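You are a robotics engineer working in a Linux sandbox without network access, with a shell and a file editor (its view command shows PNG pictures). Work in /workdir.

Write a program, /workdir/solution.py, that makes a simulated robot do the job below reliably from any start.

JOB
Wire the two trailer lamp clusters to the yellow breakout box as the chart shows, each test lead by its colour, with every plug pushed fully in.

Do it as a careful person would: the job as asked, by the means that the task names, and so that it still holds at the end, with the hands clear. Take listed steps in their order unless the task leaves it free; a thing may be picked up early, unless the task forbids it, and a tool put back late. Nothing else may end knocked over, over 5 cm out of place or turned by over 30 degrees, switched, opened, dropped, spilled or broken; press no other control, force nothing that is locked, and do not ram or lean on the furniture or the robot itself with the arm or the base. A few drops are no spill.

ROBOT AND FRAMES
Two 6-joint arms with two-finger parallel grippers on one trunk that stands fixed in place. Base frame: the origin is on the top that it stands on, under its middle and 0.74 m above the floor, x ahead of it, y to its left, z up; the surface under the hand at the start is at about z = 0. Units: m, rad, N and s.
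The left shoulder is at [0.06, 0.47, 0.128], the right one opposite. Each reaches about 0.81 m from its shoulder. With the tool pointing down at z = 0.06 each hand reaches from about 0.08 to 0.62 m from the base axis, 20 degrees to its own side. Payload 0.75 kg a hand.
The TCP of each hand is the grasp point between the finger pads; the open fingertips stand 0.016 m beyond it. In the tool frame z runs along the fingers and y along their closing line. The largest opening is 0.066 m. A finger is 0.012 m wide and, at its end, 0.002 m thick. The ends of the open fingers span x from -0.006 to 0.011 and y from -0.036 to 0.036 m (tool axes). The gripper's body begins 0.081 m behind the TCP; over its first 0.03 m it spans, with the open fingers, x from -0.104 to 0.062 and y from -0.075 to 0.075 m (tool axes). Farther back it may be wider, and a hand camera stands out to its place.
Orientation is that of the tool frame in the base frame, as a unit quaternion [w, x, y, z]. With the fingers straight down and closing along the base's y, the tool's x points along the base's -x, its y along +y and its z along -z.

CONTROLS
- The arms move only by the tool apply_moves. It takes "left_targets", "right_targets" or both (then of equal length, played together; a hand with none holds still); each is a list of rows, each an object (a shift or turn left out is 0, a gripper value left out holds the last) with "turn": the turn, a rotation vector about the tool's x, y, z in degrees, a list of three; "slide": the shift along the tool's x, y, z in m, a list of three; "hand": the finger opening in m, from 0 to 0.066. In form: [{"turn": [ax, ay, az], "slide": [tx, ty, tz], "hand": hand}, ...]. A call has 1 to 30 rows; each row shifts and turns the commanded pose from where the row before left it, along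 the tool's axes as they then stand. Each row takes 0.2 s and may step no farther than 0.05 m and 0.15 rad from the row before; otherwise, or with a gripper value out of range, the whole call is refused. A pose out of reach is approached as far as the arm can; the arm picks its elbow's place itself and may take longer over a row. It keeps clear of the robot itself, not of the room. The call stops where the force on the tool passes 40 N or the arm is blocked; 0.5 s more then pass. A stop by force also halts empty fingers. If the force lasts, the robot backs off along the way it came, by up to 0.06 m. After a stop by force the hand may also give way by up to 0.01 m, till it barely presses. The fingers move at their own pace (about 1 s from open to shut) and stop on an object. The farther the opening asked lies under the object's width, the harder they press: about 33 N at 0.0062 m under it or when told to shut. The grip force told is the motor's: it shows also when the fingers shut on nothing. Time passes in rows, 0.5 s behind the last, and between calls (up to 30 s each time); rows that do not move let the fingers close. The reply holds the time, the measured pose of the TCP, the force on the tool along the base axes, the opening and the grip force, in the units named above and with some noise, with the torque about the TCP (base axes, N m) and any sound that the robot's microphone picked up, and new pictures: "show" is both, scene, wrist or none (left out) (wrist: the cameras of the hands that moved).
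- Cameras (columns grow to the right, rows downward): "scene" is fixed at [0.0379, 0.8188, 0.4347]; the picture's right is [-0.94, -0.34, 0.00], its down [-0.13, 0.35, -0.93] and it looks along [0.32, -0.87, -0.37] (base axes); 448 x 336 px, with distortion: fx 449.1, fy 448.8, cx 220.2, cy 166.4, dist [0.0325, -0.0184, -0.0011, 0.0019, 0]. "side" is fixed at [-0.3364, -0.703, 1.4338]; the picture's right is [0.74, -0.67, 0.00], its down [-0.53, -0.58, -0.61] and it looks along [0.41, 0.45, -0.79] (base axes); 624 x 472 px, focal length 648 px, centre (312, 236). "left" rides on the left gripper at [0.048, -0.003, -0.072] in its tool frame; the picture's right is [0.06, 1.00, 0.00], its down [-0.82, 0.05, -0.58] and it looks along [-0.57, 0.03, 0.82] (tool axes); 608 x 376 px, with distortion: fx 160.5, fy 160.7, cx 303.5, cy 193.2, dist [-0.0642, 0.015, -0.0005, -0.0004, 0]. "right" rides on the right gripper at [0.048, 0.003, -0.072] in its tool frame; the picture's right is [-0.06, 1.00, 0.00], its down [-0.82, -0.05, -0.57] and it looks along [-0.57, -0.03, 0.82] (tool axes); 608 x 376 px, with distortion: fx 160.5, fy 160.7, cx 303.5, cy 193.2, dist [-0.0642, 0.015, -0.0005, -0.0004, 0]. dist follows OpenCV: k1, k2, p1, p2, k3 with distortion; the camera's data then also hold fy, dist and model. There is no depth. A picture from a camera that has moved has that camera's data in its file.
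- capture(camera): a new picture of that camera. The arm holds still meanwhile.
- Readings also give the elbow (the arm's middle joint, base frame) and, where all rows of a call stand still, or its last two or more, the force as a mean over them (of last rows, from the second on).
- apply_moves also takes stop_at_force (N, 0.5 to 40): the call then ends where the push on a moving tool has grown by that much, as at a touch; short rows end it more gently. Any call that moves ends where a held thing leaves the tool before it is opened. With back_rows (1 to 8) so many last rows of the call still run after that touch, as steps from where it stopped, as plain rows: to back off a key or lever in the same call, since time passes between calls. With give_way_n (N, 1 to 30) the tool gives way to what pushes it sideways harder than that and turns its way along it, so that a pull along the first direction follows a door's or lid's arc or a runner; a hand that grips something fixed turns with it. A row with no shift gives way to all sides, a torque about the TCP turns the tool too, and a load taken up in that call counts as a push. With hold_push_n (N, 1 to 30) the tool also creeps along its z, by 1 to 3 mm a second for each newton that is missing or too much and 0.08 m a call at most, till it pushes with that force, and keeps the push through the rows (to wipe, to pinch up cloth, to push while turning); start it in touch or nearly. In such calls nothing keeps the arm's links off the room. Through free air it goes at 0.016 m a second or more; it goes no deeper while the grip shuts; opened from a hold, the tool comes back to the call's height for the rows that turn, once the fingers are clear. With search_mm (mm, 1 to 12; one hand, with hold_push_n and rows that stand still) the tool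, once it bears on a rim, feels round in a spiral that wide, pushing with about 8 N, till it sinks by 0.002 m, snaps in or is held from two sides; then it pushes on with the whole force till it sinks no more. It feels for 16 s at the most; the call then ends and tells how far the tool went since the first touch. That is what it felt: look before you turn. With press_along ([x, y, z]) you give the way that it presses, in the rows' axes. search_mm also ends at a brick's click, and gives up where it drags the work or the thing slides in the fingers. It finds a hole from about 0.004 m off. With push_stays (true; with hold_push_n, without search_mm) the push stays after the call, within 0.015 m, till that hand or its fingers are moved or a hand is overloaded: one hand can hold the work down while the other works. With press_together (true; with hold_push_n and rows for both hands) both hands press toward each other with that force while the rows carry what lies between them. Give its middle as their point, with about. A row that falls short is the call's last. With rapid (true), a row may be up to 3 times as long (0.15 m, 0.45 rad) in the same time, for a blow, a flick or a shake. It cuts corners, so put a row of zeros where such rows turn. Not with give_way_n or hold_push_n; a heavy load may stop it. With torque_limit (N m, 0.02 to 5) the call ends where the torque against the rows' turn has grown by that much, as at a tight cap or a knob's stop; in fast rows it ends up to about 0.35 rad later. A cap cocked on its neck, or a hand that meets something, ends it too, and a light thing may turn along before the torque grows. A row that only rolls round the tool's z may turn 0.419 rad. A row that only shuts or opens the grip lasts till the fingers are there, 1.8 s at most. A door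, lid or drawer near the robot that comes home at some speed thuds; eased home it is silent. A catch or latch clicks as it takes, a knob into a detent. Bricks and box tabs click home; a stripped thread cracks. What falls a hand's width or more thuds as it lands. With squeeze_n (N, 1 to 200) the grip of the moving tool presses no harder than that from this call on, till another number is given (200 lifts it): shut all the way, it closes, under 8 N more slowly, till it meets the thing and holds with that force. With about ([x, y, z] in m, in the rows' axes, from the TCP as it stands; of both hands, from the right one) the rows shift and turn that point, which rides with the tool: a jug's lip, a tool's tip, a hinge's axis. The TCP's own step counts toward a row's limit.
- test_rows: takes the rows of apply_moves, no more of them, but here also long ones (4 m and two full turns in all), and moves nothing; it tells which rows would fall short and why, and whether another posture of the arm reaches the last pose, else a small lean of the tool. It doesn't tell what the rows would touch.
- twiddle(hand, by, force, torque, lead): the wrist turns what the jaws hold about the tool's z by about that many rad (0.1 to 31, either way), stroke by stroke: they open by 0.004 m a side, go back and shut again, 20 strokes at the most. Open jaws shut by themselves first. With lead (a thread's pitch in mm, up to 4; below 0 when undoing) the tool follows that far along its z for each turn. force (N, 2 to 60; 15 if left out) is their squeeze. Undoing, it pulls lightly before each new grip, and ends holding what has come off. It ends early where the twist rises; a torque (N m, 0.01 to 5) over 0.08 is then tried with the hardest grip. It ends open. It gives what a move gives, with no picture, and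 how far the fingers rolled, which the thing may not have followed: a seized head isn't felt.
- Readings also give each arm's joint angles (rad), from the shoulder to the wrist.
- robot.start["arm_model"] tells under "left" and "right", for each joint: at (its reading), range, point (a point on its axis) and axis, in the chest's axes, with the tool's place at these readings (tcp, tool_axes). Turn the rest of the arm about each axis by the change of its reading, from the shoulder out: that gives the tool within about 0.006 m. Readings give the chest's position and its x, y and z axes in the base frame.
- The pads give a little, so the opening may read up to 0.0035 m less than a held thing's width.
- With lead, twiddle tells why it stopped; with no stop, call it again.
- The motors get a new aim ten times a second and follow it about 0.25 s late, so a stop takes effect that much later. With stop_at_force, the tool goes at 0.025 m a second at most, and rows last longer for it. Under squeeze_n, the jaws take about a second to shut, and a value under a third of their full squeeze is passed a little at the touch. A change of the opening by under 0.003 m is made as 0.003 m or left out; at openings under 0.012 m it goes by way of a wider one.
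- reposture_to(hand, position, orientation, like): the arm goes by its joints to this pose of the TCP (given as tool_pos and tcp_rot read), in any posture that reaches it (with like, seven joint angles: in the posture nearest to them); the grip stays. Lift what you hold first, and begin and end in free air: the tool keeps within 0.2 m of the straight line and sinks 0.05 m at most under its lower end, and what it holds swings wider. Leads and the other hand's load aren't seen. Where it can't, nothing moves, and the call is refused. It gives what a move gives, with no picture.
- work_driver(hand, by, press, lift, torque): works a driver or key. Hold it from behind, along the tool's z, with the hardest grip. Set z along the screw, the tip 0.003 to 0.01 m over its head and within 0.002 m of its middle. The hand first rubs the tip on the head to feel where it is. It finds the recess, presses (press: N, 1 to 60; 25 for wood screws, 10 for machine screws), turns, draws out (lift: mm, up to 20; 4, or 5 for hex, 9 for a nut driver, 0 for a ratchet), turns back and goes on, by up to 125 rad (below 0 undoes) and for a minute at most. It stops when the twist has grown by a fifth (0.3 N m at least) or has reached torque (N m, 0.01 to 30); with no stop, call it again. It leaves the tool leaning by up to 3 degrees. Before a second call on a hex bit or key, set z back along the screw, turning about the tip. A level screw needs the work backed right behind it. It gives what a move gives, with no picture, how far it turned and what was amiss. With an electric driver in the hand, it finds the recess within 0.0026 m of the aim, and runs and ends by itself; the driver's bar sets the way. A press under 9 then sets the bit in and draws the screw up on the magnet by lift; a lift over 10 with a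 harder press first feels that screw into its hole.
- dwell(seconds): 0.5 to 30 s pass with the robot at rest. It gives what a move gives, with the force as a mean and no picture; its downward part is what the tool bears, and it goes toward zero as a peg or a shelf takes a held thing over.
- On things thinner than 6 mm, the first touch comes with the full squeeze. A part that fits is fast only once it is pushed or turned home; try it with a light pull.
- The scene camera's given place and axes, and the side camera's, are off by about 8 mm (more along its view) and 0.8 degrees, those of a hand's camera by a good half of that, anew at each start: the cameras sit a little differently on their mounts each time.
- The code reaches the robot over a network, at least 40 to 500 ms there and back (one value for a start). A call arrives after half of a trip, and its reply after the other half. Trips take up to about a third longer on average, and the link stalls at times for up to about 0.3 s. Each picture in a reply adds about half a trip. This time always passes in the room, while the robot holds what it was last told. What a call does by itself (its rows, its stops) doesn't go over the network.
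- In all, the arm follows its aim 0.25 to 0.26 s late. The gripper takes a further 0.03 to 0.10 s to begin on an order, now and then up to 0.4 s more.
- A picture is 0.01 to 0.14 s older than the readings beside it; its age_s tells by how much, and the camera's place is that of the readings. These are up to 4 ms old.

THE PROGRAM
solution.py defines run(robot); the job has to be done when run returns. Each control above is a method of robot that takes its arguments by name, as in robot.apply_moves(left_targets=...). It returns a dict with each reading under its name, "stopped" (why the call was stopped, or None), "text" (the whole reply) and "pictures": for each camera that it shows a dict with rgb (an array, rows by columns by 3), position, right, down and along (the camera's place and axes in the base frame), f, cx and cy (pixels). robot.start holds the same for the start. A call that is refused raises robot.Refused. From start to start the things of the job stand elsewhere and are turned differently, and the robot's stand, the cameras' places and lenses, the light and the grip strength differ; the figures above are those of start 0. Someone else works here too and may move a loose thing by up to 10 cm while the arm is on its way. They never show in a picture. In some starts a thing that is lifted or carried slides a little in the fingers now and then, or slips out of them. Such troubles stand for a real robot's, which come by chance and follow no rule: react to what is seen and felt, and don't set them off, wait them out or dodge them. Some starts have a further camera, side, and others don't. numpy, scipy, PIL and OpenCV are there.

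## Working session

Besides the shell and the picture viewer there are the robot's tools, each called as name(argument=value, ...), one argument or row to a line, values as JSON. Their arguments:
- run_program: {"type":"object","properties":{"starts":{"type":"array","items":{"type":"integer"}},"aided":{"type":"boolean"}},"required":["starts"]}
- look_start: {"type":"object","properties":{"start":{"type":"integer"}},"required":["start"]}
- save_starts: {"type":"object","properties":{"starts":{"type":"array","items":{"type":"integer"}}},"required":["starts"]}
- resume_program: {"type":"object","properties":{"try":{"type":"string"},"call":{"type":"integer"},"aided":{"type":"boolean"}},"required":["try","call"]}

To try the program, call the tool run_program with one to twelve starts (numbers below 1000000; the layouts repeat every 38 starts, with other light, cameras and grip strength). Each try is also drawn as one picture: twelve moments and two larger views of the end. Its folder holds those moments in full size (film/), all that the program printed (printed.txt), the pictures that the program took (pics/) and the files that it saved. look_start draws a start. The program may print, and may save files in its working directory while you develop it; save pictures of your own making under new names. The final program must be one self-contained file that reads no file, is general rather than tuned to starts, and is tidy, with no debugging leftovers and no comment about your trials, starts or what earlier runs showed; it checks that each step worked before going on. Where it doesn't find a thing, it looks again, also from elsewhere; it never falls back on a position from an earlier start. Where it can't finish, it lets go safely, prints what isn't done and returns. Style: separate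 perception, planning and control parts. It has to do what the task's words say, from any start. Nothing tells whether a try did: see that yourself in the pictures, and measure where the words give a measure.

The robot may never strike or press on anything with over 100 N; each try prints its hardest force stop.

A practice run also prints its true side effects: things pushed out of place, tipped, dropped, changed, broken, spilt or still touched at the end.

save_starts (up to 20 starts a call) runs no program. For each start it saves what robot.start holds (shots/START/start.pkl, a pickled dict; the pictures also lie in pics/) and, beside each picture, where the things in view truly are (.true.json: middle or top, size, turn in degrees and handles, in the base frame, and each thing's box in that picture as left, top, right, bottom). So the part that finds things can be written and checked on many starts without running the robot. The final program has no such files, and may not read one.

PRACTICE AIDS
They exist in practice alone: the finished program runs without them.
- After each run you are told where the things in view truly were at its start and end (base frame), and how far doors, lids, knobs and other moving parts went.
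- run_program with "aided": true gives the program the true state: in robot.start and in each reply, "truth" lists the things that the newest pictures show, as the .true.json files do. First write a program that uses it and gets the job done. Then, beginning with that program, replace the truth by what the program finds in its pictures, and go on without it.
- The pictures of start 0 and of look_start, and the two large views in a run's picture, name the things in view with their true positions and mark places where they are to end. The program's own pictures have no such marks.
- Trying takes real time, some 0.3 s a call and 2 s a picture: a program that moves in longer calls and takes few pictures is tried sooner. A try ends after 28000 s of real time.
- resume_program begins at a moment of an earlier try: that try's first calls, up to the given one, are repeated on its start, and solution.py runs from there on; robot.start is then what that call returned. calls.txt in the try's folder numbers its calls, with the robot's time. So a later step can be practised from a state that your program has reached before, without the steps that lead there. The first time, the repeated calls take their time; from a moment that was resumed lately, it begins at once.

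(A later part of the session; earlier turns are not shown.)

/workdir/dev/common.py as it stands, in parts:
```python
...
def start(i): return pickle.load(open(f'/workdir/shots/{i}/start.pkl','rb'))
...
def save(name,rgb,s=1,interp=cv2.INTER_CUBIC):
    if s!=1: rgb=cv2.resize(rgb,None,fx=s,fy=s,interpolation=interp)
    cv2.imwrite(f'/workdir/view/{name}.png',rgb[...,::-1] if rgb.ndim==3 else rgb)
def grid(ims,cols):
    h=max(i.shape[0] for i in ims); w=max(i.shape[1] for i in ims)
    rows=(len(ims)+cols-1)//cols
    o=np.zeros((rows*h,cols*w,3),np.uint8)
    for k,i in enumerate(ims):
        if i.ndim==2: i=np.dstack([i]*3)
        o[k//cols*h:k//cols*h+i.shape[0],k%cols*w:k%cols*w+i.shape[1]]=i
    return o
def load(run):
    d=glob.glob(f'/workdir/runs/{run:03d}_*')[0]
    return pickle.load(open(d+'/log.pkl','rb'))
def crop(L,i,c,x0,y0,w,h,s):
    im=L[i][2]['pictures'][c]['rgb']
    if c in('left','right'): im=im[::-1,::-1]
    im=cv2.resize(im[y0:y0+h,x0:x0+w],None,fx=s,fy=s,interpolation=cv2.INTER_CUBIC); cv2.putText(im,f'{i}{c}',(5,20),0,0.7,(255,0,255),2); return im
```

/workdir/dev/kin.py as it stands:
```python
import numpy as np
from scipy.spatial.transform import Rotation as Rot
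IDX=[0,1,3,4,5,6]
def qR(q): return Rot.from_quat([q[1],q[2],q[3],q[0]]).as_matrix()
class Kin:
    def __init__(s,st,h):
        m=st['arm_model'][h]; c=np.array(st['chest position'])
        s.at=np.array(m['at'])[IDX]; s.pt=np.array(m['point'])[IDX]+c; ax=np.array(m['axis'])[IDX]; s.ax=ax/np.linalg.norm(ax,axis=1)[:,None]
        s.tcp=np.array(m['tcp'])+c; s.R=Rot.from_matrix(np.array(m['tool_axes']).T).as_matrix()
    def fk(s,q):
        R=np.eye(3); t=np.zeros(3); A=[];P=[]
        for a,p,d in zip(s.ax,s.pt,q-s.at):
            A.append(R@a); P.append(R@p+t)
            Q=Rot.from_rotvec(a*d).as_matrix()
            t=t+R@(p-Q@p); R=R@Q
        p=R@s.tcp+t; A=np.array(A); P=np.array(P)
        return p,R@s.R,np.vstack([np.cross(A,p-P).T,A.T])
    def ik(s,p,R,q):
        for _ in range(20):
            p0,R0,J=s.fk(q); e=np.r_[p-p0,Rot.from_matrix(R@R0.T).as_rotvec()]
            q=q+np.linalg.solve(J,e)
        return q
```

```bash
cd /workdir; cat runs/005_start0/printed.txt | cut -c1-220; cat runs/004_start0/calls.txt | cut -c1-200 | tail -30; python -c "
import pickle
L=pickle.load(open('runs/007_start0/log.pkl','rb'))
r=L[5][2]
print({k:v for k,v in r.items() if k not in('pictures','truth')})
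print(r['truth'])
print({k:{a:b for a,b in v.items() if a!='rgb'} for k,v in r['pictures'].items()})
"
```

```text
1 right t 24.9 cmd [ 0.4349 -0.1492  0.0513] err mm [-2.3 -1.   1.5] deg [ 0.3  0.1 -0. ] F [-8.5, -8.4, 0.0] w 0.0117 None real 2.0
    [([0.433, -0.153, 0.04], -92.0, 90)] corner [ 0.4302 -0.1529  0.0358] []
2 right t 26.0 cmd [ 0.4379 -0.1494  0.0513] err mm [-2.6 -0.6  1.1] deg [ 0.3  0.1 -0. ] F [-8.1, -8.6, -0.1] w 0.0117 None real 2.1
    [([0.436, -0.153, 0.04], -92.0, 90)] corner [ 0.4329 -0.1527  0.0354] []
3 right t 27.1 cmd [ 0.4409 -0.1495  0.0513] err mm [-2.4 -0.6  1.8] deg [ 0.3 -0.1 -0. ] F [-10.2, -9.7, -0.4] w 0.0117 None real 2.2
    [([0.44, -0.153, 0.041], -92.0, 90)] corner [ 0.4361 -0.1529  0.0361] []
4 right t 28.1 cmd [ 0.4439 -0.1497  0.0513] err mm [-3.9  0.5  0.9] deg [0.2 0.2 0. ] F [-10.8, -10.1, -0.1] w 0.0117 None real 1.9
    [([0.441, -0.152, 0.04], -92.0, 89)] corner [ 0.4376 -0.152   0.0352] []
5 right t 29.2 cmd [ 0.4469 -0.1498  0.0513] err mm [-6.8  2.1  0.1] deg [0.2 0.5 0.2] F [-13.9, -12.0, 1.3] w 0.0117 None real 2.0
    [([0.441, -0.151, 0.039], -92.0, 89)] corner [ 0.4376 -0.1504  0.0344] []
6 right t 30.2 cmd [ 0.4499 -0.15    0.0513] err mm [-9.7  3.2 -0.7] deg [0.  0.8 0.2] F [-14.4, -11.6, 0.1] w 0.0117 None real 1.9
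    [([0.441, -0.15, 0.038], -92.0, 89)] corner [ 0.4376 -0.1495  0.0336] []
7 right t 31.3 cmd [ 0.4529 -0.1501  0.0513] err mm [-12.7   5.   -1.6] deg [0.1 1.  0.5] F [-18.7, -12.4, 0.4] w 0.0117 None real 1.8
    [([0.441, -0.148, 0.037], -92.0, 89)] corner [ 0.4376 -0.1478  0.0327] []
8 right t 32.4 cmd [ 0.4559 -0.1503  0.0513] err mm [-15.4   6.4  -2.2] deg [-0.1  1.2  0.7] F [-20.2, -12.2, 0.7] w 0.0117 None real 1.9
    [([0.441, -0.147, 0.036], -92.0, 88)] corner [ 0.4378 -0.1466  0.0322] []
9 right t 33.4 cmd [ 0.4589 -0.1504  0.0513] err mm [-18.2   8.2  -3. ] deg [-0.1  1.5  0.7] F [-21.0, -14.8, 1.1] w 0.0117 None real 1.8
    [([0.441, -0.145, 0.036], -92.0, 88)] corner [ 0.438  -0.1449  0.0314] []
10 right t 34.5 cmd [ 0.4619 -0.1506  0.0513] err mm [-21.   10.4  -4.4] deg [-0.1  1.7  0.9] F [-23.1, -14.6, 2.2] w 0.0117 None real 2.0
    [([0.442, -0.143, 0.034], -91.0, 88)] corner [ 0.4381 -0.1429  0.03  ] []
11 right t 35.6 cmd [ 0.4649 -0.1507  0.0513] err mm [-23.9  12.4  -5.2] deg [-0.1  2.   1. ] F [-26.7, -15.9, 1.2] w 0.0117 None real 2.1
    [([0.442, -0.141, 0.034], -91.0, 88)] corner [ 0.4381 -0.141   0.0292] []
12 right t 36.6 cmd [ 0.4679 -0.1509  0.0513] err mm [-26.7  14.1  -5.8] deg [-0.2  2.3  1.2] F [-28.2, -16.8, 1.6] w 0.0117 None real 1.8
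    [([0.442, -0.14, 0.033], -91.0, 87)] corner [ 0.4383 -0.1395  0.0286] []
13 right t 37.7 cmd [ 0.4709 -0.151   0.0513] err mm [-29.2  16.3  -7. ] deg [-0.2  2.4  1.5] F [-30.0, -17.0, 2.9] w 0.0117 None real 1.9
    [([0.442, -0.138, 0.032], -91.0, 87)] corner [ 0.4388 -0.1374  0.0274] []
14 right t 38.7 cmd [ 0.4739 -0.1512  0.0513] err mm [-32.2  18.7  -8. ] deg [-0.4  2.7  1.7] F [-30.9, -16.7, 3.3] w 0.0117 None real 2.1
    [([0.442, -0.135, 0.031], -91.0, 87)] corner [ 0.4387 -0.1352  0.0265] []
15 right t 39.8 cmd [ 0.4769 -0.1513  0.0513] err mm [-35.1  19.5  -8.2] deg [-0.4  2.9  1.8] F [-32.6, -17.0, 2.4] w 0.0117 None real 1.8
    [([0.442, -0.135, 0.031], -91.0, 87)] corner [ 0.4388 -0.1345  0.0263] []
18 right t 41.2 cmd [ 0.4689 -0.1509  0.0513] err mm [-27.1  20.3  -8.9] deg [-0.1  2.7  1.7] F [-8.0, 6.6, 3.9] w 0.0117 None real 2.0
    [([0.442, -0.134, 0.03], -91.0, 87)] corner [ 0.4388 -0.1332  0.0256] []
19 right t 42.5 cmd [ 0.4689 -0.1509  0.0513] err mm [-20.   16.7  -7.4] deg [0.4 1.7 0.5] F [-8.1, 2.0, -2.5] w 0.0196 None real 2.2
    [] corner [ 0.4462 -0.1368  0.027 ] []
20 right t 43.7 cmd [ 0.4489 -0.1509  0.0913] err mm [ 0.5  0.7 -7.3] deg [-0.3  0.7 -0.2] F [10.5, 10.5, -2.7] w 0.0197 None real 1.5
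    [] corner [ 0.4468 -0.153   0.067 ] []
1 2.4 s apply_moves
2 4.4 s apply_moves
3 5.8 s apply_moves
4 6.9 s apply_moves
5 7.9 s apply_moves
6 8.9 s apply_moves
7 10.0 s apply_moves
8 11.0 s apply_moves
9 12.0 s apply_moves
10 13.0 s apply_moves
11 14.0 s apply_moves
12 14.1 s capture
13 14.4 s capture
14 15.4 s apply_moves
15 16.6 s apply_moves
16 17.9 s apply_moves
17 18.1 s capture
18 18.2 s capture
19 19.5 s apply_moves
20 20.5 s apply_moves
21 21.5 s apply_moves
22 22.5 s apply_moves
23 23.5 s apply_moves
24 23.7 s capture
25 23.9 s capture
{'stopped': None, 'text': "time_s: 9.3\nleft_tool_pos: [0.3605, 0.3386, 0.0569]\nleft_tcp_rot: [0.21, 0.166, 0.963, -0.04]\nleft_force: [8.5, -5.0, -1.6]\nleft_torque: [0.24, 0.27, -0.03]\nleft_gripper_width: 0.066\nleft_finger_force: 0.0\nleft_joint angles: [0.431, -0.141, 0.0, 2.419, -0.07, 0.436, 0.145]\nleft_elbow: [0.075, 0.463, 0.4329]\nright_tool_pos: [0.2488, -0.3589, 0.2196]\nright_tcp_rot: [0.086, 0.003, 0.996, 0.004]\nright_force: [3.5, 3.0, 3.5]\nright_torque: [-0.03, 0.2, 0.0]\nright_gripper_width: 0.066\nright_finger_force: 0.1\nright_joint angles: [0.616, -0.565, 0.0, 2.126, -0.094, 1.436, 0.627]\nright_elbow: [-0.0301, -0.534, 0.413]\nleft joints allow a turn about the tool's z of: [3.142, -2.967]\nchest position: [0.0, -0.0001, 0.1281]\nchest axes: [[1.0, 0.0, 0.0], [0.0, 1.0, 0.0], [0.0, 0.0, 1.0]]", 'time_s': 9.3, 'left_tool_pos': [0.3605, 0.3386, 0.0569], 'left_tcp_rot': [0.21, 0.166, 0.963, -0.04], 'left_force': [8.5, -5.0, -1.6], 'left_torque': [0.24, 0.27, -0.03], 'left_gripper_width': 0.066, 'left_finger_force': 0.0, 'left_joint angles': [0.431, -0.141, 0.0, 2.419, -0.07, 0.436, 0.145], 'left_elbow': [0.075, 0.463, 0.4329], 'right_tool_pos': [0.2488, -0.3589, 0.2196], 'right_tcp_rot': [0.086, 0.003, 0.996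, 0.004], 'right_force': [3.5, 3.0, 3.5], 'right_torque': [-0.03, 0.2, 0.0], 'right_gripper_width': 0.066, 'right_finger_force': 0.1, 'right_joint angles': [0.616, -0.565, 0.0, 2.126, -0.094, 1.436, 0.627], 'right_elbow': [-0.0301, -0.534, 0.413], "left joints allow a turn about the tool's z of": [3.142, -2.967], 'chest position': [0.0, -0.0001, 0.1281], 'chest axes': [[1.0, 0.0, 0.0], [0.0, 1.0, 0.0], [0.0, 0.0, 1.0]]}
[{'name': 'yellow test lead', 'centre': [0.243, 0.127, 0.003], 'corners': [[0.165, 0.123, 0.002], [0.328, 0.089, 0.007], [0.345, 0.131, 0.007], [0.171, 0.158, 0.002]], 'top_z': 0.007}, {'name': 'yellow plug', 'centre': [0.369, 0.127, 0.007], 'size': [0.013, 0.013, 0.052], 'yaw': -98.0, 'tilt': 90, 'foot_top_z': [0.0, 0.013]}, {'name': 'yellow plug', 'centre': [0.351, 0.086, 0.007], 'size': [0.013, 0.013, 0.052], 'yaw': -97.0, 'tilt': 90, 'foot_top_z': [0.0, 0.013]}, {'name': 'blue test lead', 'centre': [0.259, -0.098, 0.003], 'corners': [[0.179, -0.107, 0.002], [0.351, -0.132, 0.007], [0.356, -0.082, 0.007], [0.185, -0.071, 0.002]], 'top_z': 0.007}, {'name': 'blue plug', 'centre': [0.38, -0.084, 0.007], 'size': [0.013, 0.013, 0.052], 'yaw': -95.0, 'tilt': 90, 'foot_top_z': [0.0, 0.013]}, {'name': 'blue plug', 'centre': [0.375, -0.134, 0.007], 'size': [0.013, 0.013, 0.052], 'yaw': -95.0, 'tilt': 90, 'foot_top_z': [0.0, 0.013]}, {'name': 'black test lead', 'centre': [0.286, 0.318, 0.003], 'corners': [[0.209, 0.334, 0.002], [0.212, 0.296, 0.002], [0.381, 0.298, 0.007], [0.379, 0.348, 0.007]], 'top_z': 0.007}, {'name': 'black plug', 'centre': [0.403, 0.349, 0.007], 'size': [0.013, 0.013, 0.052], 'yaw': -87.0, 'tilt': 90, 'foot_top_z': [0.0, 0.013]}, {'name': 'black plug', 'centre': [0.405, 0.299, 0.007], 'size': [0.013, 0.013, 0.052], 'yaw': -87.0, 'tilt': 90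, 'foot_top_z': [0.0, 0.013]}, {'name': 'brown test lead', 'centre': [0.214, 0.238, 0.003], 'corners': [[0.137, 0.24, 0.002], [0.295, 0.199, 0.007], [0.317, 0.245, 0.007], [0.146, 0.276, 0.002]], 'top_z': 0.007}, {'name': 'brown plug', 'centre': [0.341, 0.246, 0.007], 'size': [0.013, 0.013, 0.052], 'yaw': -87.0, 'tilt': 90, 'foot_top_z': [0.0, 0.013]}, {'name': 'brown plug', 'centre': [0.319, 0.197, 0.007], 'size': [0.013, 0.013, 0.052], 'yaw': -94.0, 'tilt': 90, 'foot_top_z': [0.0, 0.013]}, {'name': 'red test lead', 'centre': [0.249, -0.199, 0.003], 'corners': [[0.171, -0.211, 0.002], [0.342, -0.229, 0.007], [0.345, -0.179, 0.007], [0.173, -0.174, 0.002]], 'top_z': 0.007}, {'name': 'red plug', 'centre': [0.369, -0.18, 0.007], 'size': [0.013, 0.013, 0.052], 'yaw': -93.0, 'tilt': 90, 'foot_top_z': [0.0, 0.013]}, {'name': 'red plug', 'centre': [0.366, -0.23, 0.007], 'size': [0.013, 0.013, 0.052], 'yaw': -93.0, 'tilt': 90, 'foot_top_z': [0.0, 0.013]}, {'name': 'green test lead', 'centre': [0.255, 0.07, 0.003], 'corners': [[0.184, 0.099, 0.006], [0.322, -0.005, 0.007], [0.345, 0.039, 0.007], [0.206, 0.131, 0.004]], 'top_z': 0.007}]
{'left': {'position': array([0.2912, 0.3614, 0.1013]), 'right': array([ 0.2856,  0.9578, -0.0307]), 'down': array([ 0.4903, -0.1186,  0.8635]), 'along': array([ 0.8235, -0.2616, -0.5034]), 'f': 160.5, 'cx': 303.5, 'cy': 193.2, 'fy': 160.7, 'dist': array([-0.0642,  0.015 , -0.0005, -0.0004,  0.    ]), 'model': 'radial', 'age_s': 0.096}}
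```

```bash
cd /workdir/dev; python -c "
from common import *
L=pickle.load(open('../runs/007_start0/log.pkl','rb'))
ims=[]
for i,c in [(1,'left'),(1,'right'),(7,'left'),(8,'left'),(17,'left'),(18,'left'),(23,'right'),(24,'right')]:
    ims.append(crop(L,i,c,0,0,608,376,1))
save('a',grid(ims,2))
L=load(4)
ims=[]
for i in [6,15,16,23]:
    ims.append(crop(L,i,'right',150,40,300,260,2.5))
save('b',grid(ims,2))
"
```

```text
(no output)
```

View /workdir/view/a.png

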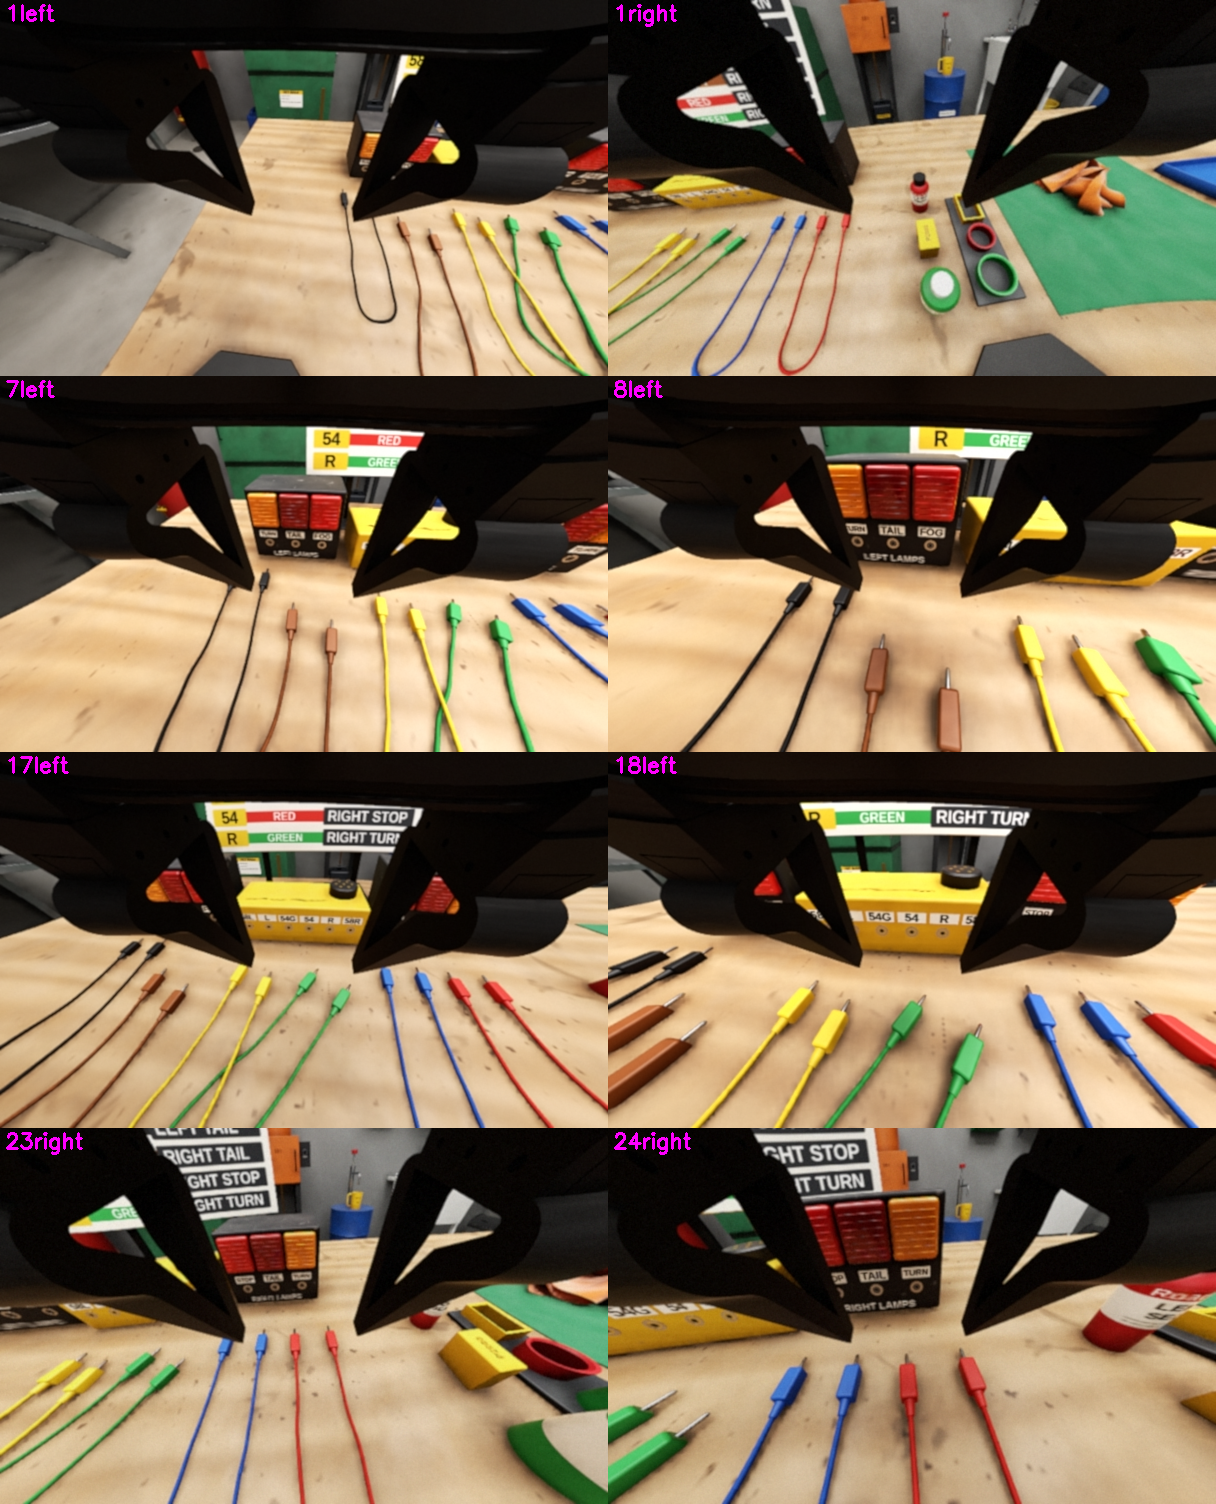

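View /workdir/view/b.png

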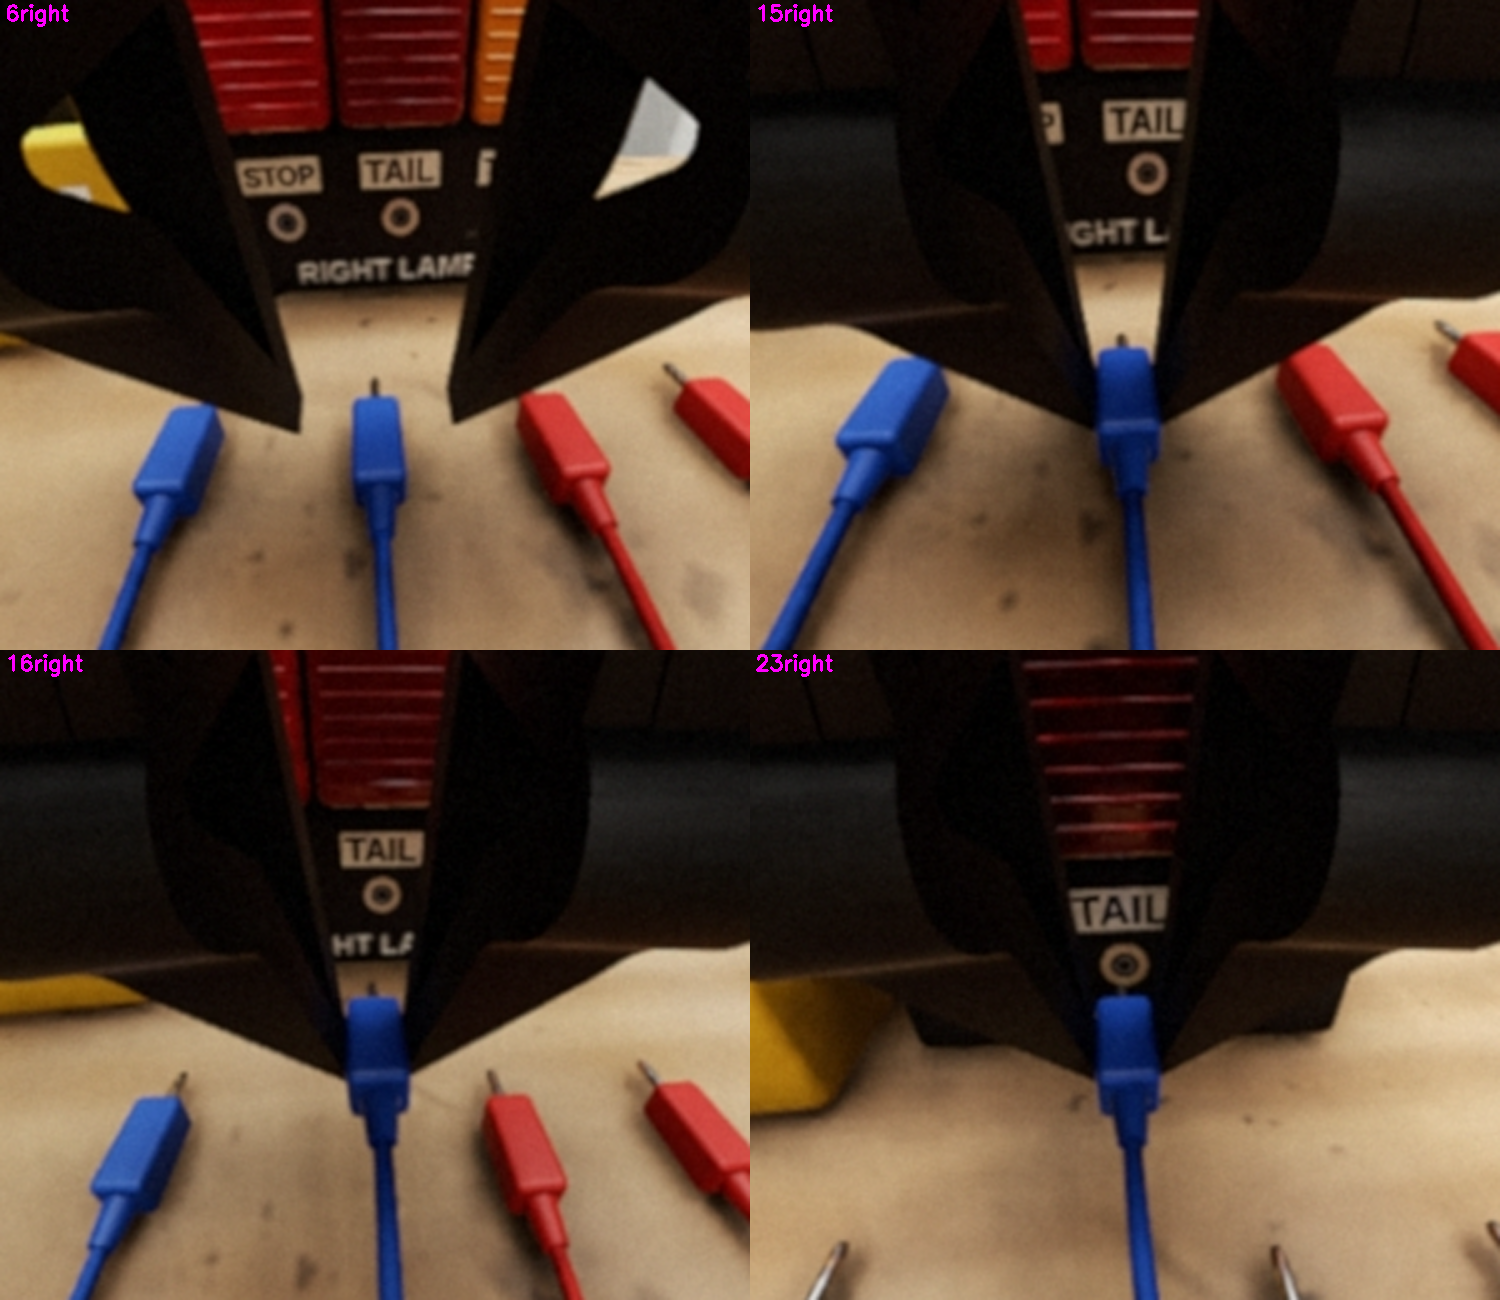

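```bash
cd /workdir/dev; python -c "
from common import *
L=load(5)
ims=[]
for i in [1,2,3,4,5,6,8,10]:
    ims.append(crop(L,i,'right',270,130,60,100,6))
save('b',grid(ims,4))
"
```

```text
(no output)
```

View /workdir/view/b.png

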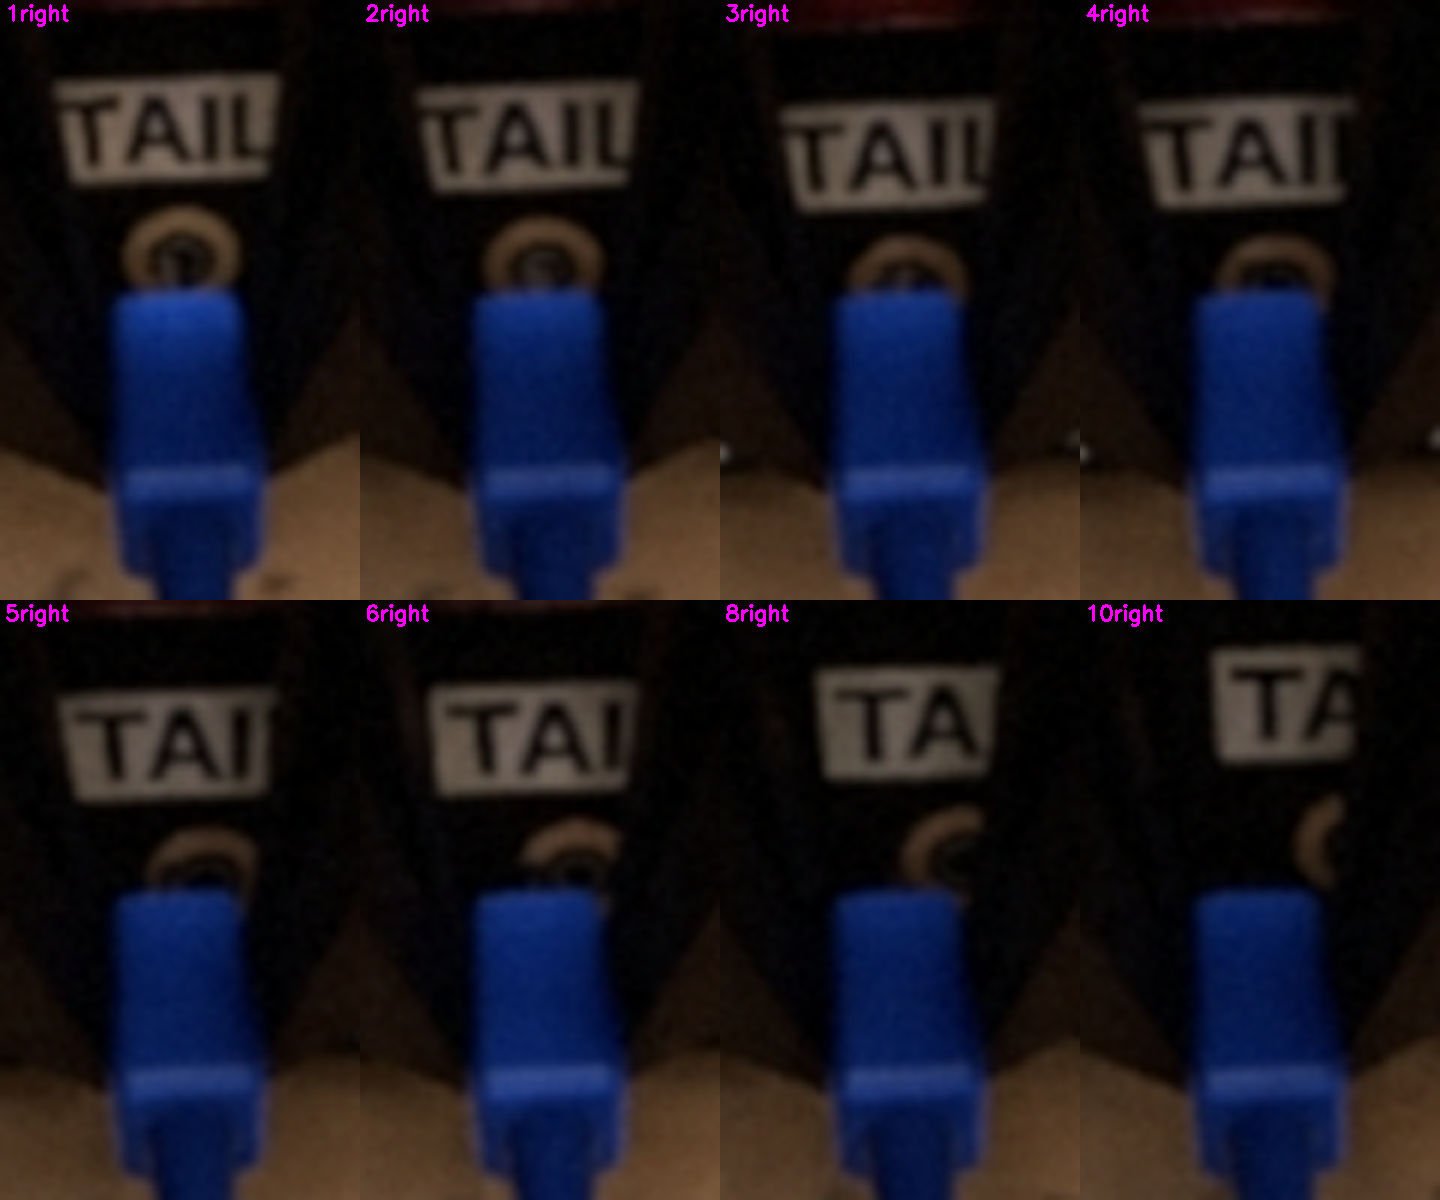

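```bash
cd /workdir/dev; cat > lag.py <<'E'
from common import *
from kin import *
np.set_printoptions(precision=1,suppress=True,linewidth=220)
import sys
for s in (0,14):
  L=pickle.load(open(f'../runs/007_start{s}/log.pkl','rb'))
  for h in('right',):
    K=Kin(L[0][2],h); qp=None
    for i,e in enumerate(L):
        r=e[2]; q0=np.array(r[h+'_joint angles'])[IDX]
        q=K.ik(np.array(r[h+'_tool_pos']),qR(r[h+'_tcp_rot']),q0)
        if i and e[1].get(h+'_targets') and i<38:
            qc=K.ik(*e[3][h],q0)
            print(s,h,i,'dq',(q-qp)*1e3,'lag',(qc-q)*1e3,'q-qread',(q-q0)*1e3)
        qp=q
E
python lag.py; python -c "
from common import *
s=start(0); print(s['arm_model']['right']); print(s['arm_model']['left'])"
```

```text
0 right 1 dq [-302.6 -927.  1101.7  -93.4 -333.5 -286.8] lag [-1.4  0.   1.2 -7.3  1.2 -7. ] q-qread [ 1.7  1.7 -0.1  0.2  0.   1.6]
0 right 23 dq [ 377.5  578.1 -214.  -151.7 -344.8  472.1] lag [ 1.2  7.5 -7.5 -1.  -5.1 -1.8] q-qread [ 0.7  0.1 -1.6 -0.4  0.6 -0.6]
0 right 24 dq [-119.4  182.3  -21.4 -102.2 -231.5  -18.8] lag [ 1.7  4.2 -3.3 -5.5 -0.5  3.1] q-qread [ 0.3 -0.6  0.  -1.5 -0.9  1.6]
0 right 25 dq [ -42.1  -86.8  218.7  -24.5 -288.1 -313.6] lag [ -2.5 -11.5   8.7   0.9  -3.6  -6.2] q-qread [ 1.1 -0.5 -0.3 -3.  -1.   2. ]
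0 right 26 dq [ 157.4  190.9 -295.9 -142.3  409.1  850.7] lag [  4.   12.1 -11.7   0.8   9.2   4.9] q-qread [-0.5  0.5 -1.2  1.6  0.  -0.2]
0 right 27 dq [ -23.4 -109.1  199.1  100.3 -195.5 -376.9] lag [ -3.  -13.8   7.2   6.7  -0.3  -8.4] q-qread [-0.9 -0.6  1.  -1.1 -1.5  2.8]
0 right 28 dq [ 157.6   97.7 -476.1  158.   428.9  -35.9] lag [-2.8  5.9 -5.1  6.1 -1.6 -6.4] q-qread [-0.3  0.1 -0.1  0.9 -0.5 -1.1]
0 right 29 dq [-103.9  143.7  -16.1  -87.3 -179.5  -21.3] lag [-3.9  8.2 -6.5 -1.8 -7.1 -9.8] q-qread [-1.2 -0.2  0.8  1.7 -2.  -0.4]
0 right 30 dq [ -16.3  -98.7  265.5  -53.9 -309.3 -261.6] lag [ -7.  -16.1   7.3  -0.1  -8.  -12.4] q-qread [-0.5 -0.9  1.3  1.7 -2.4 -2. ]
0 right 31 dq [  98.3  230.8 -412.6  -69.5  463.8  700.8] lag [ 3.1  7.4 -5.6 -0.8  1.5  6.7] q-qread [ 0.8 -0.1  0.7  0.2 -1.5  0.8]
0 right 32 dq [  -3.8 -130.4  264.2   80.  -231.4 -318.3] lag [ -4.5 -17.8   8.5   5.8  -6.1  -6.1] q-qread [-0.   0.5 -0.  -0.8  0.   0.5]
0 right 33 dq [ 112.9  192.2 -644.1  133.9  476.2  -66.5] lag [ -7.1  10.1 -18.5   8.3   6.7 -11.7] q-qread [-0.1 -1.3  0.9 -0.8 -0.8 -0. ]
0 right 34 dq [ -97.7  128.4  -35.3  -66.5 -139.   -54.2] lag [-0.7  7.6 -7.6 -4.4 -8.7 -0.4] q-qread [-0.8  1.1 -0.4 -1.4  1.2 -0.2]
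0 right 35 dq [  -1.3 -153.6  390.1  -54.4 -369.3 -227.1] lag [ -5.  -22.3   7.4   0.5  -7.6 -11.8] q-qread [-0.1  1.4 -0.3  2.3  0.9 -1.3]
0 right 36 dq [  68.6  384.9 -754.6  -64.6  621.1  578.8] lag [ 1.6 -0.8  7.4  3.9 -4.8  6.9] q-qread [ 0.5 -1.7  3.1 -1.4 -3.   1.4]
0 right 37 dq [   0.8 -250.7  528.8   81.8 -352.  -233.1] lag [ -1.  -21.2   1.9  10.4  -5.2  -8.8] q-qread [ 1.3 -0.4  0.8 -1.6 -1.   0.3]
14 right 1 dq [ -346.6 -1141.2  1452.6   -86.5  -475.9  -333.4] lag [ 10.2   3.3  -5.  -15.1   7.    6.7] q-qread [-0.9 -1.9 -0.3  1.2  0.7 -3.2]
14 right 23 dq [ 392.2  572.4 -204.6 -158.  -348.7  481.8] lag [ -1.7  14.2 -19.3  -2.3   3.1  -1.6] q-qread [-0.3 -1.1 -0.5 -0.9  0.4  1.3]
14 right 24 dq [-123.4  179.2  -26.6  -92.9 -220.5  -22.9] lag [  2.8  13.8  -9.4 -16.   -3.6   7.3] q-qread [-0.7 -1.9 -0.1  1.2  1.9 -2.5]
14 right 25 dq [ -42.7  -77.9  214.3  -28.3 -290.  -315.9] lag [ -0.8 -11.    6.9  -5.6  -4.7   0.1] q-qread [-0.4 -0.8 -0.7  1.9  0.9 -2.5]
14 right 26 dq [ 161.8  189.6 -295.5 -151.6  409.6  865.4] lag [  1.3  14.2 -13.7   3.3   7.3  -3.2] q-qread [-0.6 -1.2  0.8  2.3  0.5 -3.1]
14 right 27 dq [ -24.5 -113.7  203.3  104.1 -199.2 -378. ] lag [ -4.6  -7.2   0.9   5.5   1.7 -15.6] q-qread [ 0.9 -1.9  1.1 -1.6 -1.7  2.9]
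14 right 28 dq [ 156.1   94.  -474.2  157.2  426.7  -42.8] lag [ -2.8  16.6 -13.5   5.5   2.3  -6.4] q-qread [ 1.9 -2.  -0.  -1.5  1.1  2.1]
14 right 29 dq [-106.1  153.   -19.9  -88.8 -177.8  -24.3] lag [ -1.7   9.4 -10.8  -0.8  -5.2  -6.8] q-qread [-0.2 -2.9  3.1 -1.3 -1.7  0.8]
14 right 30 dq [ -17.9 -101.4  268.9  -53.9 -314.9 -262. ] lag [ -3.1 -12.3  -0.4   0.9  -0.3  -9. ] q-qread [-0.1 -1.3  1.  -1.2 -0.5  0.9]
14 right 31 dq [ 102.8  227.8 -409.7  -72.9  463.8  707. ] lag [  2.3  14.3 -15.8   3.6   8.9   3.9] q-qread [-0.3 -0.5  0.3  0.9  0.2 -1.1]
14 right 32 dq [  -5.  -126.8  257.5   83.7 -222.4 -321.5] lag [ -4.  -14.5   4.7   6.5  -7.5  -5.8] q-qread [-0.4 -1.3  0.8 -1.4 -0.2  2.4]
14 right 33 dq [ 110.2  186.4 -638.5  136.9  467.9  -70.8] lag [ -3.8  19.4 -27.8   6.   13.2  -7. ] q-qread [-0.2 -1.9  3.3 -0.4 -2.3 -0.4]
14 right 34 dq [ -92.5  129.6  -34.   -72.  -138.2  -39.5] lag [ -2.7  15.5 -17.6  -1.3  -3.2 -10.3] q-qread [ 0.4 -3.4  4.3 -0.4 -4.5  0.2]
14 right 35 dq [  -3.8 -148.8  384.2  -51.8 -363.7 -241.2] lag [ -4.4 -19.2   3.    1.   -7.4  -7.7] q-qread [-0.5 -3.2  5.5 -1.3 -3.2  3. ]
14 right 36 dq [  72.1  376.6 -736.   -63.2  609.9  598.9] lag [ -1.4   9.8 -13.5   3.    5.4  -8.6] q-qread [ 0.6 -3.6  6.5 -0.5 -2.3  3.9]
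14 right 37 dq [  -0.8 -237.2  502.3   85.4 -339.2 -245.8] lag [ -2.3 -23.3   5.4   5.8  -6.7 -12.2] q-qread [-0.2 -3.7  3.9 -0.  -2.5  0.1]
{'at': [0.91926, 0.36442, 0.0, 1.01962, 0.00035, 1.77308, 0.91455], 'range': [[-3.05433, 3.05433], [-1.81514, 1.22173], [0.0, 0.0], [0.03491, 3.10669], [-3.05433, 3.05433], [-1.8326, 2.19911], [-3.05433, 3.05433]], 'point': [[0.06, -0.47, -0.048], [0.06, -0.47, 0.0], [0.06, -0.47, 0.0], [0.1586, -0.3407, 0.2591], [0.2778, -0.1845, 0.2962], [0.3373, -0.1063, 0.3148], [0.3363, -0.1076, 0.2101]], 'axis': [[0.0, 0.0, 1.0], [-0.7952, 0.6064, 0.0], [0.0, 0.0, 0.0], [-0.7952, 0.6064, 0.0], [0.5959, 0.7813, 0.1857], [-0.7952, 0.6063, 0.0004], [-0.0098, -0.0121, -0.9999]], 'slides': [False, False, False, False, False, False, False], 'tcp': [0.3355, -0.1087, 0.1151], 'tool_axes': [[-1.0, -0.0039, 0.009], [-0.004, 0.9999, -0.0121], [-0.009, -0.0121, -0.9999]]}
{'at': [0.88052, 0.17872, 0.0, 1.10985, 0.00017, 1.86663, 0.8779], 'range': [[-3.05433, 3.05433], [-1.81514, 1.22173], [0.0, 0.0], [0.03491, 3.10669], [-3.05433, 3.05433], [-1.8326, 2.19911], [-3.05433, 3.05433]], 'point': [[0.06, 0.47, -0.048], [0.06, 0.47, 0.0], [0.06, 0.47, 0.0], [0.1313, 0.3837, 0.2847], [0.2536, 0.2356, 0.3404], [0.3147, 0.1615, 0.3682], [0.3138, 0.1626, 0.2635]], 'axis': [[0.0, 0.0, -1.0], [0.7711, 0.6367, 0.0], [0.0, 0.0, 0.0], [0.7711, 0.6367, 0.0], [-0.6115, 0.7406, -0.2785], [0.7711, 0.6367, -0.0001], [0.0088, -0.0104, 0.9999]], 'slides': [False, False, False, False, False, False, False], 'tcp': [0.313, 0.1636, 0.1685], 'tool_axes': [[-1.0, 0.0019, 0.008], [0.002, 0.9999, 0.0104], [-0.008, 0.0104, -0.9999]]}
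```

```bash
cd /workdir/dev; python -c "
from common import *
L=pickle.load(open('../runs/007_start0/log.pkl','rb'))
for i in range(2,22,2):
    r=L[i][2]; print(r['right_tool_pos'],r['right_tcp_rot'],r['right_joint angles'],r['right_force'],r['right_torque'],r['right_elbow'])
L=load(5)
for i in range(1,16):
    r=L[i][2]; print(r['right_tool_pos'],r['right_tcp_rot'],r['right_joint angles'],r['right_force'],r['right_torque'],r['pictures']['right']['along'],r['pictures']['right']['position'])
"
```

```text
[0.2492, -0.3586, 0.2202] [0.086, 0.003, 0.996, 0.004] [0.616, -0.564, 0.0, 2.124, -0.094, 1.438, 0.627] [5.4, 3.4, 4.4] [-0.06, 0.26, -0.04] [-0.0301, -0.534, 0.413]
[0.249, -0.3587, 0.2199] [0.086, 0.003, 0.996, 0.004] [0.616, -0.565, 0.0, 2.126, -0.094, 1.436, 0.627] [3.9, 3.6, 3.5] [-0.05, 0.2, 0.01] [-0.0301, -0.534, 0.413]
[0.2488, -0.359, 0.2195] [0.086, 0.003, 0.996, 0.004] [0.616, -0.565, 0.0, 2.126, -0.094, 1.436, 0.627] [4.6, 1.9, 3.2] [-0.05, 0.19, -0.02] [-0.0301, -0.534, 0.413]
[0.2487, -0.3591, 0.2193] [0.086, 0.002, 0.996, 0.004] [0.616, -0.565, 0.0, 2.128, -0.094, 1.436, 0.627] [3.0, 3.2, 2.1] [-0.04, 0.18, -0.03] [-0.0301, -0.534, 0.413]
[0.2486, -0.3592, 0.2192] [0.086, 0.002, 0.996, 0.004] [0.616, -0.567, 0.0, 2.128, -0.094, 1.436, 0.627] [2.2, 2.9, 1.1] [0.0, 0.13, -0.01] [-0.0301, -0.534, 0.413]
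[0.2485, -0.3593, 0.2192] [0.086, 0.002, 0.996, 0.004] [0.616, -0.567, 0.0, 2.128, -0.094, 1.436, 0.627] [2.4, 1.9, 1.8] [-0.02, 0.09, -0.02] [-0.0301, -0.534, 0.413]
[0.2485, -0.3593, 0.2192] [0.086, 0.002, 0.996, 0.004] [0.616, -0.567, 0.0, 2.129, -0.094, 1.436, 0.627] [1.7, 1.1, 0.7] [-0.01, 0.08, -0.04] [-0.031, -0.534, 0.4129]
[0.2485, -0.3594, 0.2192] [0.087, 0.002, 0.996, 0.004] [0.616, -0.567, 0.0, 2.129, -0.094, 1.435, 0.627] [2.4, 2.3, 0.3] [-0.01, 0.04, 0.01] [-0.031, -0.534, 0.4129]
[0.2484, -0.3594, 0.2192] [0.087, 0.002, 0.996, 0.004] [0.616, -0.567, 0.0, 2.129, -0.094, 1.435, 0.627] [1.4, 1.0, 0.5] [0.0, 0.06, 0.02] [-0.031, -0.534, 0.4129]
[0.2484, -0.3596, 0.2191] [0.087, 0.002, 0.996, 0.004] [0.616, -0.569, 0.0, 2.129, -0.094, 1.435, 0.627] [0.9, 0.5, 1.3] [0.01, 0.05, -0.01] [-0.031, -0.534, 0.4129]
[0.4326, -0.1502, 0.0528] [0.177, -0.012, 0.984, -0.01] [0.819, 0.419, 0.0, 1.63, -0.351, 0.887, 0.988] [-8.5, -8.4, 0.0] [0.16, -0.22, 0.15] [ 0.8253 -0.0318 -0.5639] [ 0.3626 -0.1477  0.104 ]
[0.4353, -0.15, 0.0524] [0.177, -0.012, 0.984, -0.01] [0.813, 0.424, 0.0, 1.621, -0.347, 0.887, 0.979] [-8.1, -8.6, -0.1] [0.15, -0.2, 0.12] [ 0.825  -0.0306 -0.5642] [ 0.3656 -0.148   0.1037]
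[0.4385, -0.1501, 0.0531] [0.178, -0.012, 0.984, -0.01] [0.808, 0.431, 0.0, 1.609, -0.346, 0.89, 0.972] [-10.2, -9.7, -0.4] [0.17, -0.21, 0.1] [ 0.8255 -0.0302 -0.5636] [ 0.3688 -0.1476  0.1045]
[0.44, -0.1492, 0.0522] [0.176, -0.013, 0.984, -0.011] [0.806, 0.438, 0.0, 1.6, -0.34, 0.895, 0.965] [-10.8, -10.1, -0.1] [0.12, -0.16, 0.08] [ 0.8236 -0.0302 -0.5664] [ 0.3702 -0.1468  0.1036]
[0.4401, -0.1477, 0.0514] [0.173, -0.014, 0.985, -0.011] [0.806, 0.443, 0.0, 1.592, -0.335, 0.901, 0.96] [-13.9, -12.0, 1.3] [0.11, -0.19, 0.1] [ 0.8202 -0.0296 -0.5713] [ 0.3707 -0.1455  0.1031]
[0.4402, -0.1468, 0.0506] [0.171, -0.015, 0.985, -0.012] [0.806, 0.449, 0.0, 1.585, -0.33, 0.904, 0.953] [-14.4, -11.6, 0.1] [0.07, -0.17, 0.08] [ 0.8182 -0.027  -0.5742] [ 0.3711 -0.1445  0.1029]
[0.4402, -0.1451, 0.0497] [0.169, -0.017, 0.985, -0.011] [0.808, 0.456, 0.0, 1.576, -0.325, 0.909, 0.948] [-18.7, -12.4, 0.4] [0.11, -0.16, 0.0] [ 0.8153 -0.0263 -0.5785] [ 0.3715 -0.1432  0.1023]
[0.4405, -0.1439, 0.0491] [0.167, -0.019, 0.986, -0.012] [0.808, 0.461, 0.0, 1.569, -0.321, 0.915, 0.941] [-20.2, -12.2, 0.7] [0.02, -0.1, 0.02] [ 0.813  -0.0243 -0.5817] [ 0.3718 -0.142   0.102 ]
[0.4407, -0.1422, 0.0483] [0.165, -0.019, 0.986, -0.012] [0.81, 0.466, 0.0, 1.56, -0.316, 0.92, 0.937] [-21.0, -14.8, 1.1] [0.0, -0.15, 0.04] [ 0.8107 -0.0235 -0.585 ] [ 0.3723 -0.1404  0.1014]
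[0.4409, -0.1402, 0.0469] [0.163, -0.021, 0.986, -0.012] [0.81, 0.475, 0.0, 1.552, -0.311, 0.923, 0.932] [-23.1, -14.6, 2.2] [0.02, -0.13, -0.02] [ 0.8085 -0.021  -0.5881] [ 0.3725 -0.1384  0.1004]
[0.441, -0.1383, 0.0461] [0.16, -0.022, 0.987, -0.012] [0.812, 0.482, 0.0, 1.539, -0.305, 0.93, 0.927] [-26.7, -15.9, 1.2] [-0.03, -0.11, 0.01] [ 0.8051 -0.0205 -0.5928] [ 0.3731 -0.1367  0.1   ]
[0.4412, -0.1368, 0.0455] [0.158, -0.024, 0.987, -0.012] [0.812, 0.487, 0.0, 1.531, -0.3, 0.935, 0.92] [-28.2, -16.8, 1.6] [-0.05, -0.1, -0.02] [ 0.803  -0.0184 -0.5958] [ 0.3734 -0.1355  0.0994]
[0.4417, -0.1347, 0.0443] [0.157, -0.026, 0.987, -0.012] [0.815, 0.496, 0.0, 1.522, -0.297, 0.939, 0.916] [-30.0, -17.0, 2.9] [-0.06, -0.1, 0.0] [ 0.801  -0.0159 -0.5985] [ 0.3738 -0.1333  0.0986]
[0.4417, -0.1325, 0.0433] [0.154, -0.028, 0.988, -0.013] [0.815, 0.504, 0.0, 1.51, -0.291, 0.944, 0.909] [-30.9, -16.7, 3.3] [-0.06, -0.04, 0.02] [ 0.7982 -0.0137 -0.6022] [ 0.3744 -0.1313  0.0978]
[0.4418, -0.1318, 0.0431] [0.153, -0.029, 0.988, -0.013] [0.815, 0.508, 0.0, 1.504, -0.288, 0.949, 0.902] [-32.6, -17.0, 2.4] [-0.14, -0.03, -0.02] [ 0.7963 -0.0117 -0.6049] [ 0.3746 -0.1307  0.0978]
```

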